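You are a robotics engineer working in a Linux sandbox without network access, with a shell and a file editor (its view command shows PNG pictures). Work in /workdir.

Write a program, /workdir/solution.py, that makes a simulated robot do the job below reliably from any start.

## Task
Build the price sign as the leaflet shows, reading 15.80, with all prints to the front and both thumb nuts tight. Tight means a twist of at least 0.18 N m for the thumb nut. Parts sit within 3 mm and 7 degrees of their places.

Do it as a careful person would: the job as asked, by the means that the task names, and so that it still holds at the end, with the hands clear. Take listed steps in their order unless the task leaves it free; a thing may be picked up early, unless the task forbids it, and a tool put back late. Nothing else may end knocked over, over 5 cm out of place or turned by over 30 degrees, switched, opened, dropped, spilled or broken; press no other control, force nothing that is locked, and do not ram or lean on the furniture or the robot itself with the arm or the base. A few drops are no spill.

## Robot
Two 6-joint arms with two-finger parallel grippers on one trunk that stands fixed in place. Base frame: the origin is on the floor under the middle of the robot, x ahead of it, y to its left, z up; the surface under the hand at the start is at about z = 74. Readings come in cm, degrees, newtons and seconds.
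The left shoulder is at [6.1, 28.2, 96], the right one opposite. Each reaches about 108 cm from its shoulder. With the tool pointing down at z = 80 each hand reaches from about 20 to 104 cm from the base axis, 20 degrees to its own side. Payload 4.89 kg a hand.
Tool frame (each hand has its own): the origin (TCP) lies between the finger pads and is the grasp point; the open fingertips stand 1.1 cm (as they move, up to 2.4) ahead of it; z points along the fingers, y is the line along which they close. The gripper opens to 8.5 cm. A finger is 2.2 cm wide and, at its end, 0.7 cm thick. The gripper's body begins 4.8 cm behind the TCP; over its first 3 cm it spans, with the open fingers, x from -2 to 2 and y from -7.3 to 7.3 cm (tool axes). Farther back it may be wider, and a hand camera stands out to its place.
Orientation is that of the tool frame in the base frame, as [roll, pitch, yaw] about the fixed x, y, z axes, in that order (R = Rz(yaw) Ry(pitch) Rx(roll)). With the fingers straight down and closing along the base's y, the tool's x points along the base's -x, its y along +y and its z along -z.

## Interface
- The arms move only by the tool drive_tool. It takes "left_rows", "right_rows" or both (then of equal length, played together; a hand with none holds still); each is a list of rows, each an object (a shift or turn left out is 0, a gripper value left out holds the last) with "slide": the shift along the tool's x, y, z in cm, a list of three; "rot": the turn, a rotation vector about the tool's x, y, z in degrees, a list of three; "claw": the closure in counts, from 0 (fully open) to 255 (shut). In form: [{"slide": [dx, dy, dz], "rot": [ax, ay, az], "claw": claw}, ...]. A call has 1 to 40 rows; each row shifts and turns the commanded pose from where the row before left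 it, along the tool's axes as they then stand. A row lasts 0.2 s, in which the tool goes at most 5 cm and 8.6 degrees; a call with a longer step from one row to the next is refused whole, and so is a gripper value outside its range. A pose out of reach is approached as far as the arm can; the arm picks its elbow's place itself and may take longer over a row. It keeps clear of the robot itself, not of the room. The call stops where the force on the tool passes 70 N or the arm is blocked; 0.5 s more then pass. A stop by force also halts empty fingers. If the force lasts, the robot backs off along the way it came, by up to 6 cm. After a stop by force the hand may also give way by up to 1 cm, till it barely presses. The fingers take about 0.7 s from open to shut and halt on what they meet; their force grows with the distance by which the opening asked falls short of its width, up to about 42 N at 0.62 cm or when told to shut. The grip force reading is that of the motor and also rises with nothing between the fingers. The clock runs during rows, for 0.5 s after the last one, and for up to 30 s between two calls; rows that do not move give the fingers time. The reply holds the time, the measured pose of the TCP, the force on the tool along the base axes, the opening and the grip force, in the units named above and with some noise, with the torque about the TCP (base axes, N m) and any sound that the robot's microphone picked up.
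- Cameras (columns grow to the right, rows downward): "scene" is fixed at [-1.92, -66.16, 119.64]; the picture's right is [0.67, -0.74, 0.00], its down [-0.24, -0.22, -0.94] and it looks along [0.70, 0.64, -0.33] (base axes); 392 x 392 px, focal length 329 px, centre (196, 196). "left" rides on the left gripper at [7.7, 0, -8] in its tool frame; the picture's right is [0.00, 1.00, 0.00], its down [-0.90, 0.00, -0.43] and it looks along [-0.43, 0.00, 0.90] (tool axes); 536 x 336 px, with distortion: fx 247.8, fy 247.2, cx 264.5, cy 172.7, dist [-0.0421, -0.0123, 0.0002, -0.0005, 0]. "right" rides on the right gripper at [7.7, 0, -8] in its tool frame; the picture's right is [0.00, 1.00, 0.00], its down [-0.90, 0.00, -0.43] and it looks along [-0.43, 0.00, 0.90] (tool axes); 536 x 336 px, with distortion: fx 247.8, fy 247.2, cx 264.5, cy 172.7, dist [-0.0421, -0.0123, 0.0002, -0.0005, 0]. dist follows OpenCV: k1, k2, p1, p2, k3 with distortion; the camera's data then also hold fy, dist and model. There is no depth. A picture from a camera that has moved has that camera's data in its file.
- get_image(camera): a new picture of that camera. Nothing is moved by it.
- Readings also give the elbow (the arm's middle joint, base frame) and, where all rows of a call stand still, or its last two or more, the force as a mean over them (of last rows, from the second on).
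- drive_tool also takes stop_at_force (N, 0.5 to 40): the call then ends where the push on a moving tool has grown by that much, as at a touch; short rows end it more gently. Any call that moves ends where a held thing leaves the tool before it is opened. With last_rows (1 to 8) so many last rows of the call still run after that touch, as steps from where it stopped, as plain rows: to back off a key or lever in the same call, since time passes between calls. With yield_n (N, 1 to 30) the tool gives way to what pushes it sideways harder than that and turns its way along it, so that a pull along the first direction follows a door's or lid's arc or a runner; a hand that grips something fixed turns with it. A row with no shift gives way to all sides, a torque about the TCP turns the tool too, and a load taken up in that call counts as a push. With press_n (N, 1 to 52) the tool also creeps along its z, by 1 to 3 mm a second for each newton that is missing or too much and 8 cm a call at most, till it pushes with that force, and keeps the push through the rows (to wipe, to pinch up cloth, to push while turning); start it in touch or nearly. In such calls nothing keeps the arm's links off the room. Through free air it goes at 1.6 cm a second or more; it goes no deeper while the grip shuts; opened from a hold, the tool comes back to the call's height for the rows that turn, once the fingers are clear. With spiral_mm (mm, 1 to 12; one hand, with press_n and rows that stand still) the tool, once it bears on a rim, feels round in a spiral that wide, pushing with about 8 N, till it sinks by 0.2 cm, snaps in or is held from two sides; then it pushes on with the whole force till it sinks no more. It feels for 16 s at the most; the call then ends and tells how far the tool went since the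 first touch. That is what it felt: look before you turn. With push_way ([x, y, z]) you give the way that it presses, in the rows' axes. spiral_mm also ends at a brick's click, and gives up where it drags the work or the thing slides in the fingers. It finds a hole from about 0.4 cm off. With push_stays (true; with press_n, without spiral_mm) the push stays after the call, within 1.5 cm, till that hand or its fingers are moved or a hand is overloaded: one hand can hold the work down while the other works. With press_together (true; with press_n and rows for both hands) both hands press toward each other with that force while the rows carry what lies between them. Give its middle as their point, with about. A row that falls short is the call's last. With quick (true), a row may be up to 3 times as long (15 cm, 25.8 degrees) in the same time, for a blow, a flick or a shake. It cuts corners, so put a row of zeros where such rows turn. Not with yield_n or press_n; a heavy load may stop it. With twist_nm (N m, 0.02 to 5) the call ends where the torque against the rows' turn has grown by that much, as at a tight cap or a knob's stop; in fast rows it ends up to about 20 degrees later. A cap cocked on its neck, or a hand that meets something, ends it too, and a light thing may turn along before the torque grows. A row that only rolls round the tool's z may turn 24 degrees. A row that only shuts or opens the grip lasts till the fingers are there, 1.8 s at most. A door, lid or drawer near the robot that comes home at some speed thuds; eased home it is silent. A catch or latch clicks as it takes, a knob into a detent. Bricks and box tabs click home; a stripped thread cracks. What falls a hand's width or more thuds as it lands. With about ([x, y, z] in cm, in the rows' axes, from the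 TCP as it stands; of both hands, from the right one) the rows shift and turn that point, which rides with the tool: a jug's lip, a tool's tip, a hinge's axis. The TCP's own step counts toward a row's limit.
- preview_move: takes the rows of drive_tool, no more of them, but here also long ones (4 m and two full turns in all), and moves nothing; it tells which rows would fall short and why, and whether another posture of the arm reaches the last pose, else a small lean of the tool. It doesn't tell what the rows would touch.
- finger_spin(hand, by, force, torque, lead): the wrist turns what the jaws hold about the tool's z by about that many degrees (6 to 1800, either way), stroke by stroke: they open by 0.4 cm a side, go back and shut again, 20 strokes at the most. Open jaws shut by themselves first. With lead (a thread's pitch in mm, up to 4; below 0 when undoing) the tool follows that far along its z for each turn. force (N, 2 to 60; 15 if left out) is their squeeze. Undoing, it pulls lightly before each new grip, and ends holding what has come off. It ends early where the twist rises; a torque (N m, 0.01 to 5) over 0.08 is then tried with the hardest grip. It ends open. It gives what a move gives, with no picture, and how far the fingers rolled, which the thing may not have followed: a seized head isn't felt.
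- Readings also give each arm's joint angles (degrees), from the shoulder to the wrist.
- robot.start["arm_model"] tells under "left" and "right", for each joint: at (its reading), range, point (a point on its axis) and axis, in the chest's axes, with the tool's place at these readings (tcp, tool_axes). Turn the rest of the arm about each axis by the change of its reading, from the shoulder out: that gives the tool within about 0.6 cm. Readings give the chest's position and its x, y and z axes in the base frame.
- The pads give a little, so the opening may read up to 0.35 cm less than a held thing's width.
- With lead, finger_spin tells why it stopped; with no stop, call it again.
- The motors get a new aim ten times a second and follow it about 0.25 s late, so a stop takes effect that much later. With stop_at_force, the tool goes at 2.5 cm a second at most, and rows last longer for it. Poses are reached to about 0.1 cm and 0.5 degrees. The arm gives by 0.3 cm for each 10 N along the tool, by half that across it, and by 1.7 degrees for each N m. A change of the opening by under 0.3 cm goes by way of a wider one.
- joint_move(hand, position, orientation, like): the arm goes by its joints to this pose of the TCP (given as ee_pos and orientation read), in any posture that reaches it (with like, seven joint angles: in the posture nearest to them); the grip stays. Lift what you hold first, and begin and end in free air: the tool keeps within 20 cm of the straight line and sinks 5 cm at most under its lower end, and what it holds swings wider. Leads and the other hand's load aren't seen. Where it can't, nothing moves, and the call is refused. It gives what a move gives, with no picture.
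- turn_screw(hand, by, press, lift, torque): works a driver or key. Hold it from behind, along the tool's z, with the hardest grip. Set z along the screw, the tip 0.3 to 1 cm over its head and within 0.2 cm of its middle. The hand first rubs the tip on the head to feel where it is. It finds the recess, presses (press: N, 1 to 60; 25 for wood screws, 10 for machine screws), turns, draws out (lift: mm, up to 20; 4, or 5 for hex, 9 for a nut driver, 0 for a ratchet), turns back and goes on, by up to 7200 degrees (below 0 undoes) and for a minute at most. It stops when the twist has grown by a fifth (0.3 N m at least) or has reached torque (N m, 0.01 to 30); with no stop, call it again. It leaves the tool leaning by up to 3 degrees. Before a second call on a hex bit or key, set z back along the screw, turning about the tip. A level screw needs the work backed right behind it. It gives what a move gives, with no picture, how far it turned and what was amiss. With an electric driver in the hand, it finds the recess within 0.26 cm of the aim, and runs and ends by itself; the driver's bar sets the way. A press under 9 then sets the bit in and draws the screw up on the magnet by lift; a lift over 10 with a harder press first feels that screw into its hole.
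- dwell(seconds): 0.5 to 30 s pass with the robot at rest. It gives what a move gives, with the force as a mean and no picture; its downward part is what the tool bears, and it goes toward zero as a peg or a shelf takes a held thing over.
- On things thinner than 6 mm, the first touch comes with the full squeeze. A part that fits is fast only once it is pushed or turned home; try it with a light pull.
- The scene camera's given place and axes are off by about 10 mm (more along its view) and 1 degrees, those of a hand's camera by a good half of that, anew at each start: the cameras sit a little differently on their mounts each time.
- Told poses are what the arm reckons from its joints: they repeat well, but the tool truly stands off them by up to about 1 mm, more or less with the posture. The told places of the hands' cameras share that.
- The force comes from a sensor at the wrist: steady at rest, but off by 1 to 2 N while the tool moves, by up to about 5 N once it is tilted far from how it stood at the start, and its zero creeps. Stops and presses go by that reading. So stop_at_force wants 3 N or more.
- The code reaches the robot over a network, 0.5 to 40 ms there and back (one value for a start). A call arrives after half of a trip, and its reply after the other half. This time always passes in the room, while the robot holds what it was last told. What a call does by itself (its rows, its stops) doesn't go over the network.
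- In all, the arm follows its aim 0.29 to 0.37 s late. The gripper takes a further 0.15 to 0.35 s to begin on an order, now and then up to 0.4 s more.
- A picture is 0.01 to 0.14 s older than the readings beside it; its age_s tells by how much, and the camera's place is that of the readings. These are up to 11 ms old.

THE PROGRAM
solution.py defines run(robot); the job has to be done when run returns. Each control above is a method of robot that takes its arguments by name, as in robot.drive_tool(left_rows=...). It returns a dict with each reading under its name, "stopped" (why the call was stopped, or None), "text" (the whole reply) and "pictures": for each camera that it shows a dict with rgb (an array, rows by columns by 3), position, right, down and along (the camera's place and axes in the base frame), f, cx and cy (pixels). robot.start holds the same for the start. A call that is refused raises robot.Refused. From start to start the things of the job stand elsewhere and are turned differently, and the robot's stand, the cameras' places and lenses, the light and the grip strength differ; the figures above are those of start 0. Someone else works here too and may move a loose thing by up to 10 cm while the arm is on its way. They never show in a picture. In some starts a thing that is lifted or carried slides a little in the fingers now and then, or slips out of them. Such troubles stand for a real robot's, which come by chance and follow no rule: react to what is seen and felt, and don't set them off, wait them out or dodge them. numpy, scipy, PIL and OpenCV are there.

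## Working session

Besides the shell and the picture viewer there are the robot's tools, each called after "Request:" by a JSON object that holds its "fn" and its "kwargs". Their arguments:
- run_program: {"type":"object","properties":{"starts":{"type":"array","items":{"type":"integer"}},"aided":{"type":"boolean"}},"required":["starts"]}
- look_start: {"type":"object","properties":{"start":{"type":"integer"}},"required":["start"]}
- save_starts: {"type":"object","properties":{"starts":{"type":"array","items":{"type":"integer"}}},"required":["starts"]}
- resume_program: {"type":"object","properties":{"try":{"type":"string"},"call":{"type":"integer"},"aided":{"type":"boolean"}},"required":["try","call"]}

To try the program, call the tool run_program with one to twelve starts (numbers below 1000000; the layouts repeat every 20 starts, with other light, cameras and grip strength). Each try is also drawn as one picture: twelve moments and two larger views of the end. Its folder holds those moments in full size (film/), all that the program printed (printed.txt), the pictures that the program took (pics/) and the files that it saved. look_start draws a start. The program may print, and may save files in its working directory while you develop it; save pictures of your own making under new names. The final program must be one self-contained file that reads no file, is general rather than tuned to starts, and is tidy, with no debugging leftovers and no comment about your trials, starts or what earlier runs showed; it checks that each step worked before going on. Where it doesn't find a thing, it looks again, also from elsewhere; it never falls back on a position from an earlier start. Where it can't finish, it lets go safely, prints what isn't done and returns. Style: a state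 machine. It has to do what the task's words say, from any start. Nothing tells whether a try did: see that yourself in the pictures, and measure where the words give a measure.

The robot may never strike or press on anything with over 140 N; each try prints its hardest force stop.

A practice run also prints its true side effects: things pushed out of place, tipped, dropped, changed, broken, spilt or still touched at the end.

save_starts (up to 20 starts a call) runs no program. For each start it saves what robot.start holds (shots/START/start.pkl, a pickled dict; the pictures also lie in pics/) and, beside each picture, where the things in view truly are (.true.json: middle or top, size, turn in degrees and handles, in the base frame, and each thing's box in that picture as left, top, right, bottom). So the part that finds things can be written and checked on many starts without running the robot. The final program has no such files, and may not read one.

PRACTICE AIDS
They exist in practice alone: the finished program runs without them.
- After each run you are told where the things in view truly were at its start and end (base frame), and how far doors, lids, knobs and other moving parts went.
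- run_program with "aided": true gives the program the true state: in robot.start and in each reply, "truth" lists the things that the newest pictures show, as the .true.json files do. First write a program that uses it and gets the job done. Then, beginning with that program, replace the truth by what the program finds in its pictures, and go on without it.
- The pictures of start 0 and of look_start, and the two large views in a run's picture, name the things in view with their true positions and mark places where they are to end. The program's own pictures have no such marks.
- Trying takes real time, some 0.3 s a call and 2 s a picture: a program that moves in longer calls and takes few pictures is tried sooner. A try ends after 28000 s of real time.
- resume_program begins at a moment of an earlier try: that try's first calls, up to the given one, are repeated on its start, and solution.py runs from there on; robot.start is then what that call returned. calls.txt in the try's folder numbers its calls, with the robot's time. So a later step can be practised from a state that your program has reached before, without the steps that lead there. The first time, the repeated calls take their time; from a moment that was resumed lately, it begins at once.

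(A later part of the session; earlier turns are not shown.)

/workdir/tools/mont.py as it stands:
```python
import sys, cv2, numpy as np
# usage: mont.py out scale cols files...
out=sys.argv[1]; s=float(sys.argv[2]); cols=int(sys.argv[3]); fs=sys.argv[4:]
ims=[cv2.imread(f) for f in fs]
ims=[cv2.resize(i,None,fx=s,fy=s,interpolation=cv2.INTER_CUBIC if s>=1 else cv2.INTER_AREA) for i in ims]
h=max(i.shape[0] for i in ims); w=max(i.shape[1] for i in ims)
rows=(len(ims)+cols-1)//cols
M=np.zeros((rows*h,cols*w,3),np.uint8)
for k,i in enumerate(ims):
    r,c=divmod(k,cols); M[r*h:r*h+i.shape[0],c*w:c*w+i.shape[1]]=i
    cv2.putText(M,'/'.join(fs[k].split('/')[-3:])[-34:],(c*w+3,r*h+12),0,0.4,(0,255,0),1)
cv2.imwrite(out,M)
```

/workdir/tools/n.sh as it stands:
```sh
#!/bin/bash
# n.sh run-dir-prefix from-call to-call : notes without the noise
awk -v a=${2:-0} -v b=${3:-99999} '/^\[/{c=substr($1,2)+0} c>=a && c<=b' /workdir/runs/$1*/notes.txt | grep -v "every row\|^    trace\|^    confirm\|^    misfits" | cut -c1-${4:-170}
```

```bash
cd /workdir && cat tools/dev.py; cat src/c_fit.py
```

```text
import pickle,sys,glob,os,time
import numpy as np,cv2
np.set_printoptions(precision=3,suppress=True,linewidth=200)
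open('/tmp/all.py','w').write(''.join(open(f).read() for f in sorted(glob.glob('/workdir/src/[a-w]_*.py')))); exec(compile(open('/tmp/all.py').read(),'/tmp/all.py','exec'))
_a=np.radians(25.45)
NOM=frame((7.7,0,-8),np.array([[0,1,0],[-np.cos(_a),0,-np.sin(_a)],[-np.sin(_a),0,np.cos(_a)]]).T)
def campose(p):
    return frame(p['position'],Rotation.from_matrix(np.column_stack([p['right'],p['down'],p['along']])).as_matrix())
def toolpose(r,h): return frame(r[h+'_ee_pos'],Rotation.from_euler('xyz',r[h+'_orientation'],degrees=True).as_matrix())
def crude_fingers(o):
    return [box('unknown',(-1.6,1.8),(s*(o/2-0.4),s*(o/2+1.9)),(-4,2.9-1.2*(o/8.5)**2)) for s in(-1,1)]+[box('unknown',(-2.2,2.2),(s*(o/2-0.4),s*7.6),(-8,-0.6-1.2*(o/8.5)**2)) for s in(-1,1)]
def load(run,src='cam',fingers=None):
    L=pickle.load(open(f'/workdir/runs/{run}/log.pkl','rb')); cams={};V={}
    for name,h,r,p in L:
        if h=='scene': continue
        cams.setdefault(h,Camera(p,NOM.copy()))
        T=campose(p)@inv(NOM) if src=='cam' or h+'_ee_pos' not in r else toolpose(r,h)
        V[name]=View(cams[h],p['rgb'],T,(fingers or crude_fingers)(r.get(h+'_opening',8.5))); V[name].reading=r; V[name].hand=h
    return cams,V
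def draw(view,edges,s=3,crop=None,gamma=0.8):
    im=cv2.resize((255*(view.rgb[...,::-1]/255)**gamma).astype(np.uint8),None,fx=s,fy=s,interpolation=cv2.INTER_CUBIC)
    for e in edges:
        if e.view is not view or not len(e.points): continue
        at,_=e.project(); m=e.misses()
        for p,mm,st in zip(at,m,e.strength):
            c=(0,255,0) if abs(mm)<0.4 and st>.15 else (255,255,0) if abs(mm)<0.8 and st>.15 else (255,0,255) if st>.15 else (255,0,0)
            cv2.circle(im,tuple(np.round(((p+0.5)*s-0.5)*8).astype(int)),8,c,-1,cv2.LINE_AA,3)
    if crop is not None: x0,y0,x1,y1=crop; im=im[y0*s:y1*s,x0*s:x1*s]
    return im
def rectify(view,T,xs,ys,res=40):
    x=np.arange(xs[0],xs[1],1/res);y=np.arange(ys[1],ys[0],-1/res)
    P=np.stack([*np.meshgrid(x,y),np.zeros((len(y),len(x)))],-1)
    return view.sample(view.pixels(apply(T,P)))
def tile_imgs(ims,cols):
    h=max(i.shape[0] for i in ims); w=max(i.shape[1] for i in ims); rows=(len(ims)+cols-1)//cols
    M=np.zeros((rows*h,cols*w,3),np.uint8)
    for k,i in enumerate(ims):
        r,c=divmod(k,cols); M[r*h:r*h+i.shape[0],c*w:c*w+i.shape[1]]=i
    return M
def geofit(edges,make,p0,free,sig=None):
    """refine named geometry params together with nothing else (poses fixed)"""
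    from scipy.optimize import least_squares
    S0=make(p0); loc=[]
    for e in edges:
        l=np.zeros_like(e.points)
        for k in np.unique(e.owner): m=e.owner==k; l[m]=apply(inv(S0[k].pose),e.points[m])/S0[k].half
        loc.append(l)
    def setp(x):
        p={**p0,**dict(zip(free,x))}; S=make(p)
        for e,l in zip(edges,loc):
            for k in np.unique(e.owner): m=e.owner==k; e.points[m]=apply(S[k].pose,l[m]*S[k].half)
        return p
    x0=np.array([p0[k] for k in free])
    def res(x):
        setp(x); return np.concatenate([e.misses()*np.sqrt(e.strength) for e in edges if len(e.points)]+[(x-x0)*3])
    r=least_squares(res,x0,loss='cauchy',f_scale=0.4,diff_step=1e-4,max_nfev=15)
    return setp(r.x)
def bundle(F,makers,p0,free,sig=0.3,lens=None,iters=4):
    """joint refinement of the Fit's unknowns and geometry params. makers: {body: fn(p)->solids}"""
    edges=[e for e in F.edges if len(e.points)]
    loc={}
    for e in edges:
        if e.body in makers:
            S0=e.body.solids; l=np.zeros_like(e.points)
            for k in np.unique(e.owner): m=e.owner==k; l[m]=apply(inv(S0[k].pose),e.points[m])/S0[k].half
            loc[id(e)]=l
    def setp(p):
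        for b,mk in makers.items(): b.solids=mk(p)
        for e in edges:
            if id(e) in loc:
                S=e.body.solids
                for k in np.unique(e.owner): m=e.owner==k; e.points[m]=apply(S[k].pose,loc[id(e)][m]*S[k].half)
        for c,(f0,c0) in (lens or {}).items():
            c.focal=f0*(1+p['df']/100); c.centre=c0+np.array([p['dcx'],p['dcy']])*10
    p=dict(p0); n=6*len(F.unknowns); st=np.concatenate([e.strength for e in edges])
    for it in range(iters):
        setp(p); r=np.concatenate([e.misses() for e in edges]); J=np.zeros((len(r),n+len(free))); o=0
        for e in edges:
            sl=slice(o,o+len(e.points)); o+=len(e.points)
            for k,(thing,_,_) in enumerate(F.unknowns):
                if thing is e.body: J[sl,6*k:6*k+6]=e.slopes(inv(e.view.pose)@e.body.pose)
                elif thing is e.view.camera: J[sl,6*k:6*k+6]=-e.slopes(np.eye(4))
                elif thing is e.view: J[sl,6*k:6*k+6]=-e.slopes(inv(e.view.camera.mount))
        for j,name in enumerate(free):
            setp({**p,name:p[name]+1e-3}); J[:,n+j]=(np.concatenate([e.misses() for e in edges])-r)*1e3
        w=st/(1+(r/0.6)**2)**2/0.36; H=J.T@(J*w[:,None]); g=J.T@(r*w)
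        for k,(thing,name,al) in enumerate(F.unknowns):
            i=np.arange(6*k,6*k+6); H[i,i]+=1/al**2; g[i]+=frame_step(inv(F.priors[k])@getattr(thing,name))/al**2
        for j,name in enumerate(free): H[n+j,n+j]+=1/sig**2; g[n+j]+=(p[name]-p0[name])/sig**2
        d=-np.linalg.solve(H,g)
        for k,(thing,name,_) in enumerate(F.unknowns): setattr(thing,name,getattr(thing,name)@step_frame(d[6*k:6*k+6]))
        for j,name in enumerate(free): p[name]+=d[n+j]
    setp(p); return p
def mad(F): return round(float(np.median(np.abs(np.concatenate([e.misses()[e.strength>.3] for e in F.edges if len(e.points)])))),3)
def show(p): return {k:round(float(v),3) for k,v in p.items()}
def mnt(c): return np.r_[c.mount[:3,3],np.degrees(frame_step(inv(NOM)@c.mount)[3:])]
M12={'right':[7.744,.448,-8.017,-.007,-.148,-.47],'left':[7.957,.208,-8.119,-.541,.681,-.134]}
def setmount(cams,M=M12):
    for h,c in cams.items(): c.mount=frame(M[h][:3],NOM[:3,:3]@Rotation.from_rotvec(M[h][3:],degrees=True).as_matrix())
def gridimg(im,xs,ys,res,gain=1.0,gamma=0.8,label=''):
    M=(255*np.clip(im*gain/255,0,1)**gamma).astype(np.uint8)[...,::-1].copy()
    for X in np.arange(np.ceil(xs[0]),xs[1]): u=int((X-xs[0])*res); cv2.line(M,(u,0),(u,10),(255,0,0)); cv2.putText(M,str(int(X)),(u-4,22),0,.4,(255,0,0))
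    for Y in np.arange(np.ceil(ys[0]),ys[1]): v=int((ys[1]-Y)*res); cv2.line(M,(0,v),(10,v),(255,0,0)); cv2.putText(M,str(int(Y)),(12,v+4),0,.4,(255,0,0))
    cv2.putText(M,label,(30,M.shape[0]-6),0,.45,(0,255,0)); return M
def rect(v,T,xs,ys,res,**k): return gridimg(rectify(v,T,xs,ys,res),xs,ys,res,**k)
UP=turn('x',90)
exec(compile(open('/workdir/src/z_dev.py').read(),'z_dev','exec'))
class FakeTap:
    seen={}
def state(run,pat='last'):
    f=sorted(glob.glob(f'/workdir/runs/{run}/state_{pat}*.pkl'))[0]; return undump(f,FakeTap())
def loadrun(run,job=None):
    """[(call,label,side,view,truth)] for each hand picture of a dev run"""
    job=job or state(run); L=pickle.load(open(f'/workdir/runs/{run}/log.pkl','rb'))
    gets=[l for l in L if l[1]=='get_image']; pics=sorted(glob.glob(f'/workdir/runs/{run}/pics/*.png'),key=lambda f:int(os.path.basename(f).split('_')[0]))[-len(gets):]
    last=None; out=[]; k=0
    for l in L:
        if l[1]!='get_image':
            if 'left_ee_pos' in l[4]: last=l[4]
            continue
        f=pics[k]; k+=1; h=l[3]['camera']
        if h=='scene' or last is None: continue
        v=View(job.arms[h].camera,cv2.imread(f)[...,::-1],toolpose(last,h),finger_solids(last[h+'_opening'])); v.call,v.label,v.side,v.truth,v.opening,v.file=l[0],l[2],h,l[4].get('truth'),last[h+'_opening'],f
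        out.append(v)
    return out
import json
def start_truth(s):
    T={}
    for c in ('scene','right','left'):
        for t in json.load(open(f'/workdir/shots/{s%20}/pics/000_{c}.true.json'))['things']: T[(t['name'],tuple(t['centre']))]=t
    out={}
    for (n,_),t in T.items():
        if n in TRUE_NAMES: out.setdefault(TRUE_NAMES[n],[]).append(true_pose(t))
    return out
def survey_views(run):
    V=[v for v in loadrun(run) if v.label.startswith('survey')][:6]
    for h in ('left','right'):
        W=[v for v in V if v.side==h]
        for v in W: v.rgb=cv2.imread(v.file)[...,::-1].astype(np.float32)
        g=PALETTE[TABLE]/table_colour(W)
        for v in W: v.rgb=(v.rgb*g).astype(np.float32)
    return V
def fullviews(run):
    job=state(run); V=loadrun(run,job)
    for v in V: v.rgb=cv2.imread(v.file)[...,::-1]*v.camera.gain
    return job,V
def truths(v,name):
    tr=v.truth
    if isinstance(tr,dict): tr=tr.get('things',[])
    return [t for t in tr or [] if TRUE_NAMES.get(t['name'])==name]


# ---------------------------------------------------------------- fitting shapes to edges

class Body:
    """A rigid thing: its solids and its pose."""

    def __init__(self, solids, pose):
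        self.solids, self.pose = solids, pose


class Edges:
    """The edges that a body should show in a view, and where the picture has them."""

    def __init__(self, view, body, others, spacing=4.0, clear=2.2):
        self.view, self.body = view, body
        pose, eye = body.pose, view.pose[:3, 3]
        points, ways = [np.empty((0, 3))], [np.empty((0, 3))]
        for solid in body.solids:
            if solid.material != UNKNOWN:
                local = apply(inv(pose @ solid.pose), eye)
                p, w = outline(solid, local, spacing * np.linalg.norm(local) / view.camera.focal[0])
                points.append(apply(solid.pose, p))
                ways.append(w @ solid.pose[:3, :3].T)
        self.points, self.ways = np.vstack(points), np.vstack(ways)
        self.contrast = np.zeros((len(self.points), 3))
        self.sides = np.zeros((len(self.points), 2), int)
        at, across = self.project()
        depth = apply(inv(view.pose) @ pose, self.points)[:, 2]
        keep = view.camera.inside(at, 4) & (depth > 2)
        self.select(keep)
        at, across, depth = at[keep], across[keep], depth[keep]
        placed = [(b.pose, s) for b in [body] + list(others) for s in b.solids]
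        placed += [(view.tool @ view.slip, s) for s in view.masks]
        probes = at[:, None] + across[:, None] * np.array([-clear, -0.1, 0.1, clear])[:, None]
        far, material, normal = cast(eye, view.rays(probes.reshape(-1, 2)), placed)
        far, material, normal = far.reshape(-1, 4), material.reshape(-1, 4), normal.reshape(-1, 4, 3)
        material[(material == MIRROR) & (normal[..., 2] > 0.7)] = STEEL
        self.sides = material[:, 1:3]
        self.contrast = edge_contrast(material[:, 1], normal[:, 1], material[:, 2], normal[:, 2])
        crease = material[:, 1] == material[:, 2]
        plain = [(material[:, i] == material[:, j]) & (((normal[:, i] * normal[:, j]).sum(1) > 0.9) | ~crease)
                 for i, j in ((0, 1), (2, 3))]
        visible = np.abs(far[:, 1:3].min(1) - depth) < 0.1
        self.select(plain[0] & plain[1] & visible & (material != UNKNOWN).all(1) & self.contrast.any(1))
        self.found = np.zeros((len(self.points), 2))
        self.across = np.zeros((len(self.points), 2))
        self.strength = np.zeros(len(self.points))

    def select(self, keep):
        for name in ('points', 'ways', 'contrast', 'sides'):
            setattr(self, name, getattr(self, name)[keep])

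    def project(self):
        T = inv(self.view.pose) @ self.body.pose
        at = self.view.camera.pixels(apply(T, self.points))
        way = self.view.camera.pixels(apply(T, self.points + 0.01 * self.ways)) - at
        way /= np.linalg.norm(way, axis=1, keepdims=True) + 1e-12
        return at, np.c_[-way[:, 1], way[:, 0]]

    def search(self, reach):
        """Look across each edge, reach pixels either way, for the step in colour."""
        if not len(self.points):
            return
        at, self.across = self.project()
        way = np.c_[self.across[:, 1], -self.across[:, 0]]
        t = np.arange(-reach - 1.5, reach + 1.6, 0.5)
        line = at[:, None] + t[:, None] * self.across[:, None]
        rgb = sum(self.view.sample(line + s * way[:, None]) for s in (-1.2, 0.0, 1.2)) / 3
        level = np.einsum('ntc,nc->nt', rgb, self.contrast)
        slope = level[:, 4:] + level[:, 3:-1] - level[:, 1:-3] - level[:, :-4]
        t = t[2:-2]
        peaks = (slope[:, 1:-1] >= slope[:, :-2]) & (slope[:, 1:-1] > slope[:, 2:])
        score = np.where(peaks, slope[:, 1:-1], 0) / (1 + (t[1:-1] / reach) ** 2)
        k, n = score.argmax(1) + 1, np.arange(len(at))
        a, b, c = slope[n, k - 1], slope[n, k], slope[n, k + 1]
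        offset = t[k] + 0.25 * np.clip((a - c) / np.minimum(a - 2 * b + c, -1e-6), -1, 1)
        self.found = at + offset[:, None] * self.across
        self.strength = np.where(score.max(1) > 0, np.clip((b - 6) / 24, 0, 1), 0)

    def misses(self):
        T = inv(self.view.pose) @ self.body.pose
        return ((self.view.camera.pixels(apply(T, self.points)) - self.found) * self.across).sum(1)

    def slopes(self, G):
        """How the misses change as the edges take a step in the frame G (given in the camera's frame)."""
        X = apply(inv(self.view.pose) @ self.body.pose, self.points)
        camera = self.view.camera
        g = np.stack([((camera.pixels(X + 1e-3 * e) - camera.pixels(X)) * self.across).sum(1) * 1e3
                      for e in np.eye(3)], 1) @ G[:3, :3]
        return np.c_[g, np.cross(apply(inv(G), X), g)]


def edge_contrast(first, first_normal, second, second_normal):
    """The unit colour direction that rises from the first face to the second (zero: no useful edge)."""
    def colour(material, normal):
        return PALETTE[material] * np.where(normal[:, 2:] > 0.7, 1.0, 0.65)

    a, b = colour(first, first_normal), colour(second, second_normal)
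    step = b - a
    ground = PALETTE[TABLE] / np.linalg.norm(PALETTE[TABLE])
    hue = step - (step @ ground)[:, None] * ground
    shadow_proof = np.isin([first, second], (TABLE, MIRROR)).any(0) & (np.linalg.norm(hue, axis=1) > 22)
    step = np.where(shadow_proof[:, None], hue, step)
    size = np.linalg.norm(step, axis=1, keepdims=True)
    return np.where(size > 22, step / np.maximum(size, 1e-6), 0.0)


class Fit:
    """Least squares on edges. free maps each body to the spread allowed about its present pose;
    mount and slip do the same for the cameras' mounts and for the told pose of each view.
    Known bodies stay where they are, and the others only hide things."""

    def __init__(self, views, free, others=(), known=(), mount=None, slip=None, reaches=(6, 3, 2), spacing=4.0):
        self.unknowns = [(body, 'pose', s) for body, s in free.items()]
        if mount is not None:
            self.unknowns += [(c, 'mount', mount) for c in {id(v.camera): v.camera for v in views}.values()]
        if slip is not None:
            self.unknowns += [(v, 'slip', slip) for v in views]
        self.priors = [getattr(thing, name) for thing, name, _ in self.unknowns]
        self.edges, bodies = [], [*free, *known]
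        for reach in reaches:
            self.edges = [Edges(v, b, [o for o in [*bodies, *others] if o is not b], spacing)
                          for v in views for b in bodies]
            for e in self.edges:
                e.search(reach)
            for scale in (0.6, 0.35, 0.25):
                self.improve(max(0.35, reach * scale))

    def improve(self, scale):
        n = 6 * len(self.unknowns)
        H, g = np.zeros((n, n)), np.zeros(n)
        for k, (thing, name, allowed) in enumerate(self.unknowns):
            rows = np.arange(6 * k, 6 * k + 6)
            H[rows, rows] = 1 / allowed ** 2
            g[rows] = frame_step(inv(self.priors[k]) @ getattr(thing, name)) / allowed ** 2
        for e in self.edges:
            if not len(e.points):
                continue
            miss, J = e.misses(), np.zeros((len(e.points), n))
            for k, (thing, _, _) in enumerate(self.unknowns):
                if thing is e.body:
                    J[:, 6 * k:6 * k + 6] = e.slopes(inv(e.view.pose) @ e.body.pose)
                elif thing is e.view.camera:
                    J[:, 6 * k:6 * k + 6] = -e.slopes(np.eye(4))
                elif thing is e.view:
                    J[:, 6 * k:6 * k + 6] = -e.slopes(inv(e.view.camera.mount))
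            weight = e.strength / (1 + (miss / scale) ** 2) ** 2 / 0.6 ** 2
            H += J.T @ (J * weight[:, None])
            g += J.T @ (miss * weight)
        step = -np.linalg.solve(H, g)
        for k, (thing, name, _) in enumerate(self.unknowns):
            setattr(thing, name, getattr(thing, name) @ step_frame(step[6 * k:6 * k + 6]))

    def tally(self, body, view=None):
        """How many of the body's edges the pictures confirm and how many they should, for its x and its y.
        Mere folds count less than changes of colour."""
        seen, expected = np.zeros(2), np.full(2, 1.0)
        for e in self.edges:
            if e.body is body and view in (None, e.view) and len(e.points):
                weight = e.slopes(inv(e.view.pose) @ body.pose)[:, :2] ** 2
                weight /= (weight.sum(1, keepdims=True) + 1e-6) * np.where(e.sides[:, :1] == e.sides[:, 1:], 4, 1)
                seen += weight[(np.abs(e.misses()) < 1.3) & (e.strength > 0.15)].sum(0)
                expected += weight.sum(0)
        return seen, expected

    def share(self, body):
        seen, expected = self.tally(body)
        return float(seen.sum() / expected.sum())

    def support(self, body, view=None):
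        """The share of confirmed edges in the worse of the body's x and y, as far as these show any."""
        seen, expected = self.tally(body, view)
        return float((seen / expected)[expected >= min(5.0, expected.max())].min())


def snap(body, views, others, steps):
    """Give the body that one of the small steps (six-vectors) after which the views show most of its edges."""
    votes = -1e-3 * np.abs(steps).sum(1)
    for view in views:
        e = Edges(view, body, others, 5.0)
        if len(e.points):
            at, across = e.project()
            T = inv(view.pose) @ body.pose
            moves = [view.camera.pixels(apply(T @ step_frame(1e-3 * unit), e.points)) - at for unit in np.eye(6)]
            spots = np.round(at + np.tensordot(steps, np.array(moves) * 1e3, 1)).astype(int)
            spots = np.clip(spots, 0, view.camera.size - 1)
            wanted = (across[:, :, None] * e.contrast[:, None, :]).reshape(-1, 6).astype(np.float32)
            rise = np.einsum('snk,nk->sn', view.gradient[spots[..., 1], spots[..., 0]], wanted)
            votes += np.clip((rise - 1.5) / 7, 0, 1).sum(1)
    body.pose = body.pose @ step_frame(steps[votes.argmax()])


def step_grid(*reaches_and_counts):
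    """All steps on a grid, given as (reach, count) for each of the six freedoms."""
    ticks = [np.linspace(-reach, reach, count) for reach, count in reaches_and_counts]
    return np.stack(np.meshgrid(*ticks), -1).reshape(-1, 6) * spread(1, 1, 1, 1, 1, 1)
```

```bash
cd /workdir && tools/n.sh 038_start221 280 600 200; python tools/mont.py /tmp/m.png 1 3 $(ls runs/038_start221/film/* | tail -6)
```

```text
[285] 429s carry post
    HEARD 287 ['heard: thud']
    DROP post
[287] 434s recover post
    leads [64.6   4.95 85.23  0.5 ] [67.86 -1.54 75.66  0.28] [ 73.83 -28.1   79.31   0.21] [104.36   2.74  90.1    0.  ]
[295] 443s examine post
    merit 3 0.59
    TRACED 305 post at [64.5  4.9 85.3] tilt 44 True err [ 0.03 -0.04  0.07] tilt 44
[305] 458s rescue post
    pinch left 2.0 1.02 lean 30.0 14.48 rest 0.0 0.0
    pinched 1.99 43.0 [-1.7 -1.3  1. ] [-0.04 -0.04  0.02  0.05 -0.3  -0.11]
    EVENT 315 rescue post lifted: 1  err 0.84 0.04 0.30 yaw 0.1 tilt 20 [75.6, 83.3] open 1.99
    EVENT 315 rescue post lifted: 5  err 0.74 -0.01 0.30 yaw 0.1 tilt 15 [75.6, 83.3] open 1.99
    EVENT 315 rescue post lifted: .  err 0.44 -0.00 0.10 yaw 0.1 tilt 9 [75.6, 82.8] open 1.99
[315] 486s set_down post
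    set stopped in row 19 (l [0.1 0.7 1.5] [ 0.02 -0.06 -0.04 -0.19 -0.22 -0.05]
[324] 507s examine post
    merit 3 0.75
    groove [-0.02  0.08 -0.06  0.74]
    TRACED 336 post at [ 41.  -14.9  83.2] tilt 0 True err [0.04 0.02 0.  ] tilt 0
[336] 525s approach post
    above ('right', 180, 0, 0) 5.58 0.79 0.53 err -0.01 0.02 0.01 yaw -0.6 tilt 0
    groove [ 0.73 -0.    0.01 -0.17]
[340] 530s grasp post
    gripped 1.99 42.9 [ 0.2 -0.6  0.7]
[347] 541s carry post
    base 1.0 err -0.01 -0.12 0.00 yaw 0.1 tilt 0
[350] 545s insert post
    stopped stopped in row 13 (r [ 0.5 -1.1  0.9] [-0. -0. -0.] [-0.02  0.06  0.01  0.2   0.1  -0.24]
[358] 569s verify post
    groove [ 1.04 -0.03 -0.1  -0.07]
    verify 0.67 [-0.01  0.02  0.01  0.09  0.04  0.18] [] err 0.07 0.01 0.00 yaw 0.1 tilt 0
[362] 573s choose 
[362] 573s find post
    found right 0.66 err -0.02 -0.00 0.00 yaw -0.6 tilt 0
[365] 578s approach post
    above ('right', 180, 0, 180) 5.62 0.66 0.67 err -0.08 0.00 0.01 yaw -0.7 tilt 0
    own 0.58 [-0.01 -0.   -0.   -0.01  0.02 -0.06]
    groove [ 1.56 -0.07 -0.04  0.01]
[369] 583s grasp post
    gripped 1.99 43.0 [ 0.7 -0.6  0.9]
[375] 593s carry post
    base 1.0 err 0.01 0.01 0.00 yaw 0.1 tilt 0
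[378] 596s insert post
    stopped stopped in row 13 (r [ 0.5 -0.5  1.2] [-0.    0.02  0.01] [ 0.01 -0.02  0.    0.    0.2   0.16]
    EVENT 383 insert post inserted: .  err 0.38 0.03 0.10 yaw 0.1 tilt 8 [75.6, 82.8] open 1.99
[386] 620s verify post
    groove [ 1.88 -0.07 -0.18  0.01]
    verify 0.66 [ 0.02 -0.02  0.03 -0.11 -0.04  0.12] [] err -0.02 0.01 0.00 yaw 0.1 tilt 0
[390] 624s choose 
[390] 624s find bar
    found right 0.86 err 0.06 -0.07 0.00 yaw -0.8 tilt 0
[393] 626s approach bar
    above ('right', 180, 0, 0) 1.31 0.86 0.83 err 0.06 -0.09 0.01 yaw -0.7 tilt 0
[397] 631s grasp bar
    gripped 1.81 43.1 [ 0.3 -0.6  0.7]
[404] 641s carry bar
    base 1.0 err 0.06 -0.08 0.00 yaw 0.0 tilt 0
[408] 646s insert bar
    stopped None [ 0.8 -0.4  2.3] [0.25 0.03 0.02] [-0.1   0.01  8.63  0.2   0.7  -0.1 ]
    EVENT 427 insert bar inserted: 5  err 0.82 -0.06 0.40 yaw 0.0 tilt 15 [75.6, 83.3] open 1.81
    tipping 0.26
    stopped None [0.9 0.  4. ] [-0.47 -0.04  0.03] [ 0.06 -0.    8.66 -0.   -0.8   0.  ]
    tipping -0.45
    stopped None [ 0.6 -1.   3. ] [ 0.35 -0.05 -0.  ] [-0.07  0.06  8.61 -0.    0.7  -0.1 ]
    tipping 0.36
    stopped None [ 0.6 -0.3  4.1] [-0.43  0.01 -0.01] [ 0.08  0.03  8.73 -0.   -0.4  -0.1 ]
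    tipping -0.41
    stopped None [ 0.5 -0.7  3.3] [ 0.36 -0.04 -0.03] [-0.11 -0.    8.67 -0.    0.5  -0.1 ]
    tipping 0.37
    stopped None [0.6 0.  2.5] [ 0.37 -0.   -0.01] [-0.1   0.05  0.4  -0.    0.3  -0.1 ]
    EVENT 561 insert bar inserted: 5  err 0.72 -0.06 0.30 yaw 0.0 tilt 13 [75.6, 83.2] open 1.81
[564] 846s verify bar
    verify 0.95 [-0.06  0.05  0.26  2.19  1.35  0.06] [-0.05  0.05] err 0.06 0.02 0.30 yaw 0.0 tilt 1
    VERIFY FAILED
    SETBACK verify the bar does not sit right
[568] 850s withdraw bar
[570] 856s choose bar
[570] 856s find bar
    found right 0.75 err -0.01 0.03 0.30 yaw -0.1 tilt 1
[573] 858s approach bar
    above ('right', 180, 0, 180) 1.42 0.76 0.88 err -0.02 0.02 0.27 yaw -0.1 tilt 1
[577] 863s grasp bar
    gripped 1.81 42.8 [ 0.7 -0.4  0.4]
    EVENT 583 grasp bar lifted: .  err 0.25 -0.06 0.07 yaw -0.1 tilt 6 [75.6, 82.7] open 1.81
    EVENT 583 grasp bar lifted: bar held err -0.08 0.05 0.28 yaw -0.1 tilt 1 [95.5, 97.5] open 1.81
[583] 876s carry bar
    base 0.0 err -0.02 -0.08 -0.03 yaw -0.1 tilt 0
    SETBACK carry the base is not where it was
[586] 882s search bar
    search base True [(np.float64(0.67), array([ 64.19,  -3.46, -91.93])), (np.float64(0.17), array([ 64.07,   2.1 , -85.55]))] err 0.04 -0.08 0.00 yaw -0.1 tilt 0
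[592] 888s carry bar
    base 0.0 err 0.04 -0.08 0.00 yaw -0.1 tilt 0
    SETBACK carry the base is not where it was
[595] 893s search bar
    search base True [(np.float64(0.68), array([ 64.19,  -3.47, -91.95])), (np.float64(0.17), array([ 64.02,   1.68, -85.59]))] err 0.03 -0.09 0.00 yaw -0.1 tilt 0
```

```bash
cd /workdir && grep -n -E "SETBACK|DROP|VERIFY|TRACED|pinch|merit|gripped" runs/038_start214/notes.txt | cut -c1-200 | tail -60; cat tools/t50.py | head -40; ls tools
```

```text
403:    pinch right 1.78 1.16 lean 0.0 0.0 rest 0.0 0.0
404:    pinched 1.39 22.5 [ 0.  -0.8  0.3] [-0.   -0.   -0.01  0.1   0.2   0.09]
411:    merit 3 0.66
412:    TRACED 648 bar at [44.3  8.9 74.9] tilt 3 True err [-0.27 -0.04 -0.02] tilt 90
416:    SETBACK grasp the fingers did not close on the bar
443:    merit 3 0.75
444:    TRACED 679 bar at [44.6  9.  74.6] tilt 35 True err [-0.38 -0.06  0.26] tilt 90
452:    merit 3 0.66
453:    TRACED 696 bar at [49.6  6.  74.7] tilt 43 True err [-0.35  0.01  0.19] tilt 90
461:    merit 3 0.66
462:    TRACED 713 bar at [52.6  1.  74.8] tilt 45 True err [-0.28 -0.06  0.11] tilt 90
470:    merit 3 0.64
471:    TRACED 730 bar at [57.7 -2.  74.3] tilt 20 True err [-0.26 -0.03  0.65] tilt 90
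473:    pinch left 1.78 0.34 lean 19.75 0.24 rest 0.0 0.0
474:    pinched 1.6 22.8 [-1.6 -0.1  3.8] [-0.1   0.11 -0.12 -0.25  0.04  0.17]
481:    merit 3 0.73
482:    TRACED 759 bar at [41.3 14.9 75. ] tilt 2 True err [-0.15 -0.01 -0.12] tilt 90
486:    SETBACK grasp the fingers did not close on the bar
504:    merit 3 0.72
505:    TRACED 790 bar at [41.5 15.  75. ] tilt 2 True err [-0.19 -0.08 -0.08] tilt 90
509:    SETBACK grasp the fingers did not close on the bar
527:    merit 3 0.73
528:    TRACED 818 bar at [41.8 15.  74.8] tilt 43 True err [-0.36 -0.09  0.12] tilt 90
536:    merit 3 0.7
537:    TRACED 835 bar at [44.5 10.  75. ] tilt 3 True err [-0.23  0.08 -0.15] tilt 90
541:    SETBACK grasp the fingers did not close on the bar
568:    merit 3 0.73
569:    TRACED 864 bar at [44.7 10.1 75.1] tilt 2 True err [-0.24  0.03 -0.16] tilt 90
573:    SETBACK grasp the fingers did not close on the bar
600:    merit 3 0.73
601:    TRACED 892 bar at [44.9 10.  75.1] tilt 2 True err [-0.25  0.07 -0.16] tilt 90
603:    pinch left 1.78 1.23 lean 2.25 0.56 rest 0.0 0.0
604:    pinched 1.45 22.6 [-0.6  0.6  0.7] [-0.09 -0.01 -0.04  0.15  0.11  0.21]
611:    merit 3 0.69
612:    TRACED 921 bar at [41.2 24.1 75.1] tilt 2 True err [-0.2  -0.09 -0.19] tilt 90
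616:    SETBACK grasp the fingers did not close on the bar
634:    merit 3 0.66
635:    TRACED 951 bar at [41.5 24.  75.1] tilt 3 True err [-0.19 -0.04 -0.16] tilt 90
639:    SETBACK grasp the fingers did not close on the bar
657:    merit 3 0.75
658:    TRACED 979 bar at [41.8 24.1 74.4] tilt 25 True err [-0.27 -0.07  0.46] tilt 90
666:    merit 3 0.73
667:    TRACED 996 bar at [44.6 19.  75. ] tilt 2 True err [-0.2   0.01 -0.1 ] tilt 90
671:    SETBACK grasp the fingers did not close on the bar
692:    merit 3 0.7
693:    TRACED 1025 bar at [45.  19.1 74.7] tilt 43 True err [-0.28 -0.08  0.15] tilt 90
701:    merit 3 0.68
702:    TRACED 1042 bar at [47.6 14.7 74.7] tilt 43 True err [-0.31 -0.02  0.17] tilt 90
710:    merit 3 0.65
711:    TRACED 1059 bar at [50.4 10.  74.7] tilt 45 True err [-0.36 -0.09  0.18] tilt 90
719:    merit 3 0.71
720:    TRACED 1076 bar at [53.1  4.9 75. ] tilt 2 True err [-0.15  0.1  -0.08] tilt 90
724:    SETBACK grasp the fingers did not close on the bar
751:    merit 3 0.7
752:    TRACED 1104 bar at [53.3  5.1 75. ] tilt 2 True err [-0.22 -0.15 -0.13] tilt 90
754:    pinch left 1.78 1.23 lean 2.37 0.26 rest 0.0 0.0
755:    pinched 1.39 22.9 [0.6 1.5 1.2] [-0.05 -0.05  0.02  0.07  0.2   0.08]
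762:    merit 3 0.73
763:    TRACED 1134 bar at [41.2 32.8 75. ] tilt 2 True err [-0.21  0.02 -0.1 ] tilt 90
767:    SETBACK grasp the fingers did not close on the bar
import sys
exec(open('/workdir/tools/dev.py').read())
run,pat=sys.argv[1:3]
job=state(run,pat); part=job.part; scene=job.scene
print('part',brief(part.pose),tilt_of(part.pose)); print(part.pose)
for t in scene.things:
    if t.carrier is None: print(t.name,brief(t.pose))
print('edges',scene.front_edge,scene.left_edge)
t0=time.time(); R=job.ranked_pinches(); print(len(R),time.time()-t0)
fine = Obstacles(pieces([t for t in scene.things if t is not part]) + scene.walls(), TABLE_HEIGHT)
n=0
for pinch,arm in R:
    tool=part.pose@pinch.hold
    there,start,lifted=arm.reach(tool),tool@shift(z=-6),shift(z=6)@tool
    room=None if there is None else arm.room([tool,start],fine,there[0],opening=pinch.opening)[0]
    if n<40: print(arm.side,'w',round(pinch.width,1),'m',round(pinch.merit,2),'lean',round(lean_of(tool)),round(lean_of(pinch.rest@pinch.hold)),'rest',round(tilt_of(pinch.rest)),'dir',tool[:3,2].round(2),'reach',there is not None,arm.reach(lifted) is not None,room)
    n+=1
calls.py
dev.py
lint.py
lint2.py
mont.py
n.sh
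samples.py
strip.py
sub.py
summ.py
t1.py
t10.py
t11.py
t12.py
t13.py
t14.py
t15.py
t16.py
t17.py
t18.py
t19.py
t2.py
t20.py
t21.py
t22.py
t23.py
t24.py
t25.py
t26.py
t27.py
t28.py
t29.py
t3.py
t30.py
t31.py
t32.py
t33.py
t34.py
t35.py
t36.py
t37.py
t38.py
t39.py
t4.py
t40.py
t41.py
t42.py
t43.py
t44.py
t45.py
t5.py
t50.py
t51.py
t52.py
t53.py
t6.py
t7.py
t8.py
t9.py
truth.py
```

```bash
cd /workdir && grep -v "every row\|^    trace\|^    confirm\|^    misfits" runs/038_start226/notes.txt | cut -c1-190 | awk 'NR<40'; echo ...; grep -n -E "SETBACK|DROP|VERIFY|TRACED|pinch|leads|drag" runs/038_start226/notes.txt | cut -c1-200 | head -70; ls runs/038_start226/film
```

```text
[2] 0s survey 
    edge 14.0 60.6 base 0.29 leafl 0.11
[24] 23s calibrate 
    label 1.0 0.0
    base [ 63.03   4.15  73.86  -0.06   0.01 -82.02] 0.93 0.93 0.95 0.93 0.98 0.97 0.98 0.98
[50] 58s inventory 
    found ['leaflet', 'post rack'] tile  1.00 tile  0.95 star  0.68 board 0.33 rail 0.63 bar 0.92 nut 0.75 nut 0.73
    SETBACK inventory not found: leaflet, post rack
[50] 58s survey 
[70] 88s inventory 
    found ['nut', 'nut'] leafl 0.25 tile  0.95 tile  0.93 star  0.64 board 0.34 post  0.28 rail 0.58 bar 0.89
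    SETBACK inventory not found: nut, nut
[70] 88s survey 
[92] 119s inventory 
    found ['post rack'] leafl 0.11 tile  1.00 tile  0.96 star  0.70 board 0.28 rail 0.58 bar 0.95 nut 0.75 nut 0.57
    SETBACK inventory not found: post rack
[92] 119s survey 
[114] 152s inventory 
    found [] leafl 0.11 tile  1.00 tile  0.92 star  0.65 board 0.36 post  0.34 rail 0.65 bar 0.95 nut 0.79 nut 0.76
[114] 152s read 
    read tile rack 0.92 ['8', 'unit', '3', '5']
[119] 170s read 
    read tile rack 0.7 ['6', '0', '1', '.']
[122] 172s read 
    red 0.047395393
    read star rack 0.9 ['star']
[125] 175s read 
    teal 0.4575233
    read board rack 0.55 ['board']
[130] 183s choose 
[132] 186s find 1
    found left 0.72 err 0.07 0.05 0.00 yaw 0.4 tilt 0
[135] 189s approach 1
    above ('left', 180, 0, 0) 1.88 0.7 0.73 err 0.00 -0.09 0.05 yaw 0.5 tilt 0
    own 0.64 [ 0.   -0.01 -0.01 -0.    0.   -0.05]
[139] 195s grasp 1
    gripped 0.87 29.8 [-0.5 -0.5  0.2]
[145] 202s carry 1
    base 1.0 err 0.03 0.01 0.00 yaw -0.0 tilt 0
...
8:    SETBACK inventory not found: leaflet, post rack
12:    SETBACK inventory not found: nut, nut
16:    SETBACK inventory not found: post rack
62:    DROP 5
70:    leads [52.41 25.91 74.4   0.94] [52.41 25.9  74.4   0.94]
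77:    TRACED 192 5 at [52.4 25.9 74.1] tilt 90 True err [-0.08 -0.1   0.29] tilt 90
79:    pinch left 3.36 -0.13 lean 30.03 59.6 rest 0.0 0.0
80:    pinched 3.41 29.6 [-0.2 -0.4  1.1] [-0.02  0.06 -0.02  0.06  0.18  0.17]
90:    TRACED 233 5 at [47.2 15.1 77.1] tilt 0 True err [-0.02 -0.04  0.42] tilt 0
114:    DROP .
119:    leads [60.89  8.66 80.97  0.59]
132:    TRACED 307 . at [61.1  9.1 78.8] tilt 0 False err [-0.48 -0.38  0.33] tilt 0
134:    pinch left 0.79 0.91 lean 30.0 29.71 rest 0.0 0.0
135:    pinched 0.0 24.2 [-0.1 -0.1 -0.3] [0.08 0.01 0.01 0.15 0.1  0.13]
136:    SETBACK rescue the fingers did not close on the .
164:    leads [61.29  4.53 76.56  0.85] [61.29  4.53 76.56  0.85] [61.32  4.45 76.41  0.76] [60.95 -7.37 76.69  0.22] [61.07 -6.57 76.32  0.21] [76.57  1.25 77.1   0.18] [75.98  0.8  78.49  0.17] [60.
181:    SETBACK examine the . was not found
221:    leads [61.23  4.43 76.62  0.72] [61.13  4.42 76.66  0.68] [61.14  4.42 76.63  0.59] [73.32 20.53 77.15  0.28] [60.02 -7.15 77.09  0.28] [73.13 20.87 77.45  0.23] [61.36  4.34 76.46  0.67] [76.
238:    SETBACK examine the . was not found
278:    leads [61.19  4.46 76.38  0.68] [60.94  4.32 76.86  0.67] [60.53 -5.37 74.92  0.66] [74.75 21.77 75.19  0.52] [74.79 21.88 74.93  0.23] [61.2  -4.78 75.68  0.21] [61.32  4.47 76.31  0.68] [61.
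285:    TRACED 480 . at [60.5 -4.6 75.1] tilt 92 False err [0.72 8.96 1.34] tilt 90
287:[480] 700s drag .
288:    drag right [ 59.78  -3.57  77.93 180.     0.   180.  ] [-10.39  -6.  ]
295:    SETBACK examine the . was not found
335:    leads [61.03  4.33 76.75  0.72] [61.04  4.29 76.81  0.7 ] [61.02  4.29 76.81  0.68] [61.04  4.31 76.8   0.66] [60.27 -4.93 75.97  0.53] [75.08 20.1  75.25  0.15] [61.34  4.53 76.36  0.73] [61.
352:    SETBACK examine the . was not found
392:    leads [61.05  4.19 76.82  0.69] [58.01 11.99 75.52  0.64] [60.87  3.76 77.67  0.46] [61.01 -5.14 75.53  0.35] [75.03 18.81 75.11  0.34] [65.93  4.76 75.58  0.25] [61.33  4.33 76.42  0.69] [61.
409:    SETBACK examine the . was not found
443:    leads [61.73  4.53 76.28  0.72] [61.24  4.25 76.73  0.72] [61.    4.21 77.24  0.65] [61.36  4.3  76.77  0.63] [61.34  4.51 76.19  0.69] [61.35  4.5  76.18  0.69] [61.75 -8.02 77.91  0.23] [75.
450:    TRACED 663 . at [66.9  1.1 74.8] tilt 84 False err [-5.67  3.28  1.62] tilt 90
452:[663] 983s drag .
453:    SETBACK drag no hand has a free way to the .
493:    leads [61.32  4.42 76.53  0.76] [66.42  3.14 75.75  0.55] [74.89 19.97 75.43  0.48] [77.12  1.69 75.3   0.43] [74.83 20.   75.75  0.27] [75.16 20.14 75.18  0.23] [61.37  4.65 76.3   0.73] [61.
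500:    TRACED 705 . at [66.4  3.5 75.5] tilt 91 False err [-5.24  0.87  0.89] tilt 90
502:    pinch right 6.95 -1.32 lean 0.51 0.07 rest 90.0 0.0
503:    pinched 0.0 20.1 [-1.2 -3.2 16.9] [ 0.05 -0.03 -0.7  -0.11 -0.2   0.27]
504:    SETBACK rescue the fingers did not close on the .
544:    leads [60.47 -5.2  75.15  0.63] [66.4   2.79 75.97  0.44] [66.73  0.12 76.16  0.41] [73.97 18.52 76.74  0.4 ] [74.59 21.02 75.13  0.36] [74.63 19.18 74.93  0.35] [61.37  4.43 76.4   0.7 ] [61.
551:    TRACED 754 . at [66.5  3.5 75.4] tilt 91 False err [-5.28  0.86  1.03] tilt 90
553:    pinch right 6.95 -1.52 lean 0.8 0.24 rest 90.0 0.0
554:    pinched 0.0 19.9 [-1.7  6.  13.7] [-0.05  0.25 -0.71 -0.3  -0.1  -0.07]
555:    SETBACK rescue the fingers did not close on the .
595:    leads [74.6  21.64 75.31  0.63] [66.25  3.96 75.77  0.55] [75.76  3.7  76.9   0.49] [74.34 20.45 76.07  0.45] [74.58 19.75 75.54  0.34] [60.68 -5.63 78.3   0.05] [61.34  4.62 76.25  0.62] [76.
602:    TRACED 804 . at [66.4  3.5 75.6] tilt 90 False err [-5.21  0.87  0.84] tilt 90
604:    pinch right 6.95 -1.12 lean 0.13 0.01 rest 90.0 0.0
605:    pinched 0.0 20.4 [-1.9 -2.7 15.4] [ 0.02 -0.06 -0.74 -0.13  0.    0.13]
606:    SETBACK rescue the fingers did not close on the .
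646:    leads [66.81  0.36 75.56  0.62] [66.31  3.83 75.67  0.62] [76.54  4.78 75.58  0.54] [74.34 21.31 75.95  0.4 ] [74.33 21.43 75.03  0.38] [60.59 -4.79 77.92  0.13] [61.33  4.39 76.54  0.71] [61.
653:    TRACED 853 . at [66.4  3.5 75.5] tilt 90 False err [-5.24  0.86  0.91] tilt 90
655:    pinch right 6.95 -1.32 lean 0.31 0.08 rest 90.0 0.0
656:    pinched 0.0 20.0 [-0.7 -0.1 14.5] [-0.1   0.11 -0.72  0.19 -0.1  -0.13]
657:    SETBACK rescue the fingers did not close on the .
697:    leads [61.28  4.39 76.53  0.6 ] [66.55  1.58 76.5   0.4 ] [76.83  1.65 75.65  0.38] [74.64 21.34 75.24  0.35] [74.54 20.73 75.48  0.32] [74.62 20.23 75.42  0.27] [61.33  4.41 76.52  0.67] [74.
704:    TRACED 902 . at [66.5  3.5 75.4] tilt 91 False err [-5.27  0.86  1.01] tilt 90
706:    pinch right 6.95 -1.53 lean 1.2 0.26 rest 90.0 0.0
707:    pinched 0.0 20.4 [-1.6  5.9 12.8] [-0.09  0.25 -0.68 -0.4   0.1  -0.09]
708:    SETBACK rescue the fingers did not close on the .
748:    leads [66.55  2.21 75.41  0.6 ] [57.64 12.8  74.78  0.58] [76.75  2.84 74.37  0.5 ] [74.68 21.39 75.11  0.44] [74.64 19.77 75.33  0.37] [75.12 19.85 75.55  0.22] [61.3   4.59 76.29  0.58] [61.
755:    TRACED 951 . at [66.5  3.5 75.4] tilt 91 False err [-5.26  0.86  0.97] tilt 90
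757:    pinch right 6.95 -1.52 lean 0.93 0.1 rest 90.0 0.0
758:    pinched 0.0 19.9 [-0.8 -8.1 14.7] [ 0.06  0.15 -0.74 -0.33  0.    0.23]
759:    SETBACK rescue the fingers did not close on the .
00_0s.png
01_35s.png
02_97s.png
03_147s.png
04_241s.png
05_342s.png
06_532s.png
07_731s.png
08_903s.png
09_1057s.png
10_1306s.png
11_1462s.png
```

```bash
cd /workdir && grep -H "^    base \[" runs/038_*/notes.txt runs/028_*/notes.txt | cut -c1-130; sed -n 290,305p src/m_job.py; grep -h TRACED runs/038_start226/notes.txt | head -4; grep -h "^    above\|^    verify" runs/038_start226/notes.txt | cut -c1-150
```

```text
runs/038_start212/notes.txt:    base [ 48.35   0.58  74.03  -0.12  -0.05 -85.33] 0.94 0.97 0.96 0.96 0.97 0.97 0.97 0.96
runs/038_start213/notes.txt:    base [ 64.74  -3.86  74.01  -0.14  -0.04 -96.69] 0.95 0.97 0.94 0.95 0.95 0.97 0.93 0.96
runs/038_start214/notes.txt:    base [ 66.61  -0.17  74.03  -0.11  -0.05 -89.21] 0.91 0.97 0.97 0.96 0.97 0.96 0.97 0.95
runs/038_start215/notes.txt:    base [ 57.07   7.69  74.03  -0.11  -0.03 -81.01] 0.89 0.9 0.92 0.91 0.95 0.95 0.95 0.93
runs/038_start216/notes.txt:    base [ 63.46   3.99  73.95  -0.12  -0.05 -91.92] 0.93 0.98 0.97 0.95 0.96 0.97 0.97 0.95
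runs/038_start217/notes.txt:    base [ 47.51   4.47  74.02   0.17  -0.02 177.18] 0.97 0.88 0.84 0.85 0.97 0.88 0.85 0.84
runs/038_start218/notes.txt:    base [ 55.85   0.77  73.99  -0.08  -0.04 -96.6 ] 0.98 0.97 0.98 0.98 0.96 0.96 0.98 0.95
runs/038_start219/notes.txt:    base [ 60.3    0.93  74.    -0.14  -0.02 -87.  ] 0.93 0.97 0.97 0.96 0.96 0.97 0.97 0.96
runs/038_start220/notes.txt:    base [ 70.76  -1.8   74.01  -0.11  -0.05 -87.56] 0.93 0.93 0.97 0.95 0.97 0.97 0.97 0.96
runs/038_start221/notes.txt:    base [ 64.15  -3.51  74.    -0.11  -0.04 -91.96] 0.9 0.97 0.97 0.96 0.96 0.97 0.97 0.96
runs/038_start224/notes.txt:    base [ 46.35  -9.84  73.98   0.17  -0.   110.  ] 0.96 0.97 0.97 0.95 0.96 0.97 0.97 0.95
runs/038_start226/notes.txt:    base [ 63.03   4.15  73.86  -0.06   0.01 -82.02] 0.93 0.93 0.95 0.93 0.98 0.97 0.98 0.98
runs/028_start140/notes.txt:    base [ 70.76  -1.78  74.04  -0.14  -0.03 -87.66] 0.94 0.94 0.95 0.95 0.97 0.98 0.97 0.96
runs/028_start141/notes.txt:    base [ 64.16  -3.55  74.01  -0.09  -0.06 -92.07] 0.92 0.97 0.97 0.95 0.96 0.97 0.97 0.95
runs/028_start142/notes.txt:    base [ 59.4   -0.36  73.99  -0.11  -0.04 -96.58] 0.93 0.97 0.96 0.96 0.95 0.96 0.97 0.95
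runs/028_start143/notes.txt:    base [ 59.72   0.33  74.    -0.05   0.02 -91.06] 0.83 0.93 0.9 0.93 0.89 0.95 0.93 0.93
runs/028_start144/notes.txt:    base [ 46.36  -9.83  74.02   0.14   0.01 110.06] 0.96 0.98 0.96 0.95 0.96 0.97 0.97 0.96
runs/028_start145/notes.txt:    base [ 67.61  -1.19  74.06  -0.11  -0.06 -83.05] 0.97 0.97 0.95 0.96 0.97 0.97 0.97 0.95
runs/028_start146/notes.txt:    base [ 63.     4.16  73.98  -0.16  -0.02 -81.62] 0.96 0.97 0.97 0.96 0.97 0.97 0.97 0.95
runs/028_start147/notes.txt:    base [ 61.27   7.26  73.92  -0.13  -0.06 -89.61] 0.97 0.97 0.97 0.95 0.97 0.97 0.97 0.96
runs/028_start148/notes.txt:    base [ 65.46  -0.04  74.04  -0.12  -0.05 -91.61] 0.89 0.98 0.95 0.96 0.96 0.98 0.97 0.96
runs/028_start149/notes.txt:    base [ 62.56  -4.28  74.03  -0.11  -0.04 -86.87] 0.96 0.97 0.97 0.95 0.96 0.97 0.97 0.95
runs/028_start150/notes.txt:    base [ 63.96  -1.49  74.01  -0.14  -0.05 -89.91] 0.97 0.97 0.95 0.96 0.97 0.97 0.97 0.96
runs/028_start151/notes.txt:    base [ 70.93  -3.04  74.08  -0.1   -0.05 -88.31] 0.94 0.97 0.91 0.94 0.94 0.97 0.97 0.95
        views = [v for v in views if v is not None]
        mounts = [arm.camera.mount for arm in self.arms.values()]
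        Fit(views, {base: ON_TABLE}, scene.around(base), mount=MOUNT_DOUBT, reaches=(16, 10, 6, 3), spacing=7)
        note('label', *[label_shown(views, T) for T in (base.pose, base.pose @ turn('z', 180))])
        base.pose = max((base.pose, base.pose @ turn('z', 180)), key=lambda pose: label_shown(views, pose))
        fit = Fit(views, {base: spread(1, 1, 0.1, 0.05, 0.05, 2)}, scene.around(base), mount=MOUNT_DOUBT,
                  slip=POSE_DOUBT, reaches=(3, 2))
        note('base', brief(base.pose), *[fit.support(base, v) for v in views])
        good = [v.camera for v in views if fit.support(base, v) > 0.6]
        if any(good.count(arm.camera) < 3 for arm in self.arms.values()):
            for arm, mount in zip(self.arms.values(), mounts):
                arm.camera.mount = mount
            raise Trouble('the close pictures of the base do not agree')
        self.calibrated = True
        return 'inventory'

    TRACED 192 5 at [52.4 25.9 74.1] tilt 90 True err [-0.08 -0.1   0.29] tilt 90
    TRACED 233 5 at [47.2 15.1 77.1] tilt 0 True err [-0.02 -0.04  0.42] tilt 0
    TRACED 307 . at [61.1  9.1 78.8] tilt 0 False err [-0.48 -0.38  0.33] tilt 0
    TRACED 480 . at [60.5 -4.6 75.1] tilt 92 False err [0.72 8.96 1.34] tilt 90
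    above ('left', 180, 0, 0) 1.88 0.7 0.73 err 0.00 -0.09 0.05 yaw 0.5 tilt 0
    verify 0.9 [-0.01  0.02  0.02  0.14 -0.02 -0.34] [] err -0.00 -0.01 0.00 yaw -0.0 tilt 0
    above ('left', 0, 0, 0) 1.59 0.61 0.75 err 0.10 -0.10 0.09 yaw 0.3 tilt 0
    above ('left', 180, 0, 0) 1.59 0.95 0.47 err 0.00 -0.01 0.39 yaw 0.1 tilt 0
    verify 0.85 [ 0.   -0.03  0.   -0.25  0.    0.  ] [] err -0.15 -0.15 0.00 yaw 0.1 tilt 0
    above ('left', 0, 0, 0) 0.91 0.73 0.93 err 0.09 -0.02 0.07 yaw 0.5 tilt 0
```

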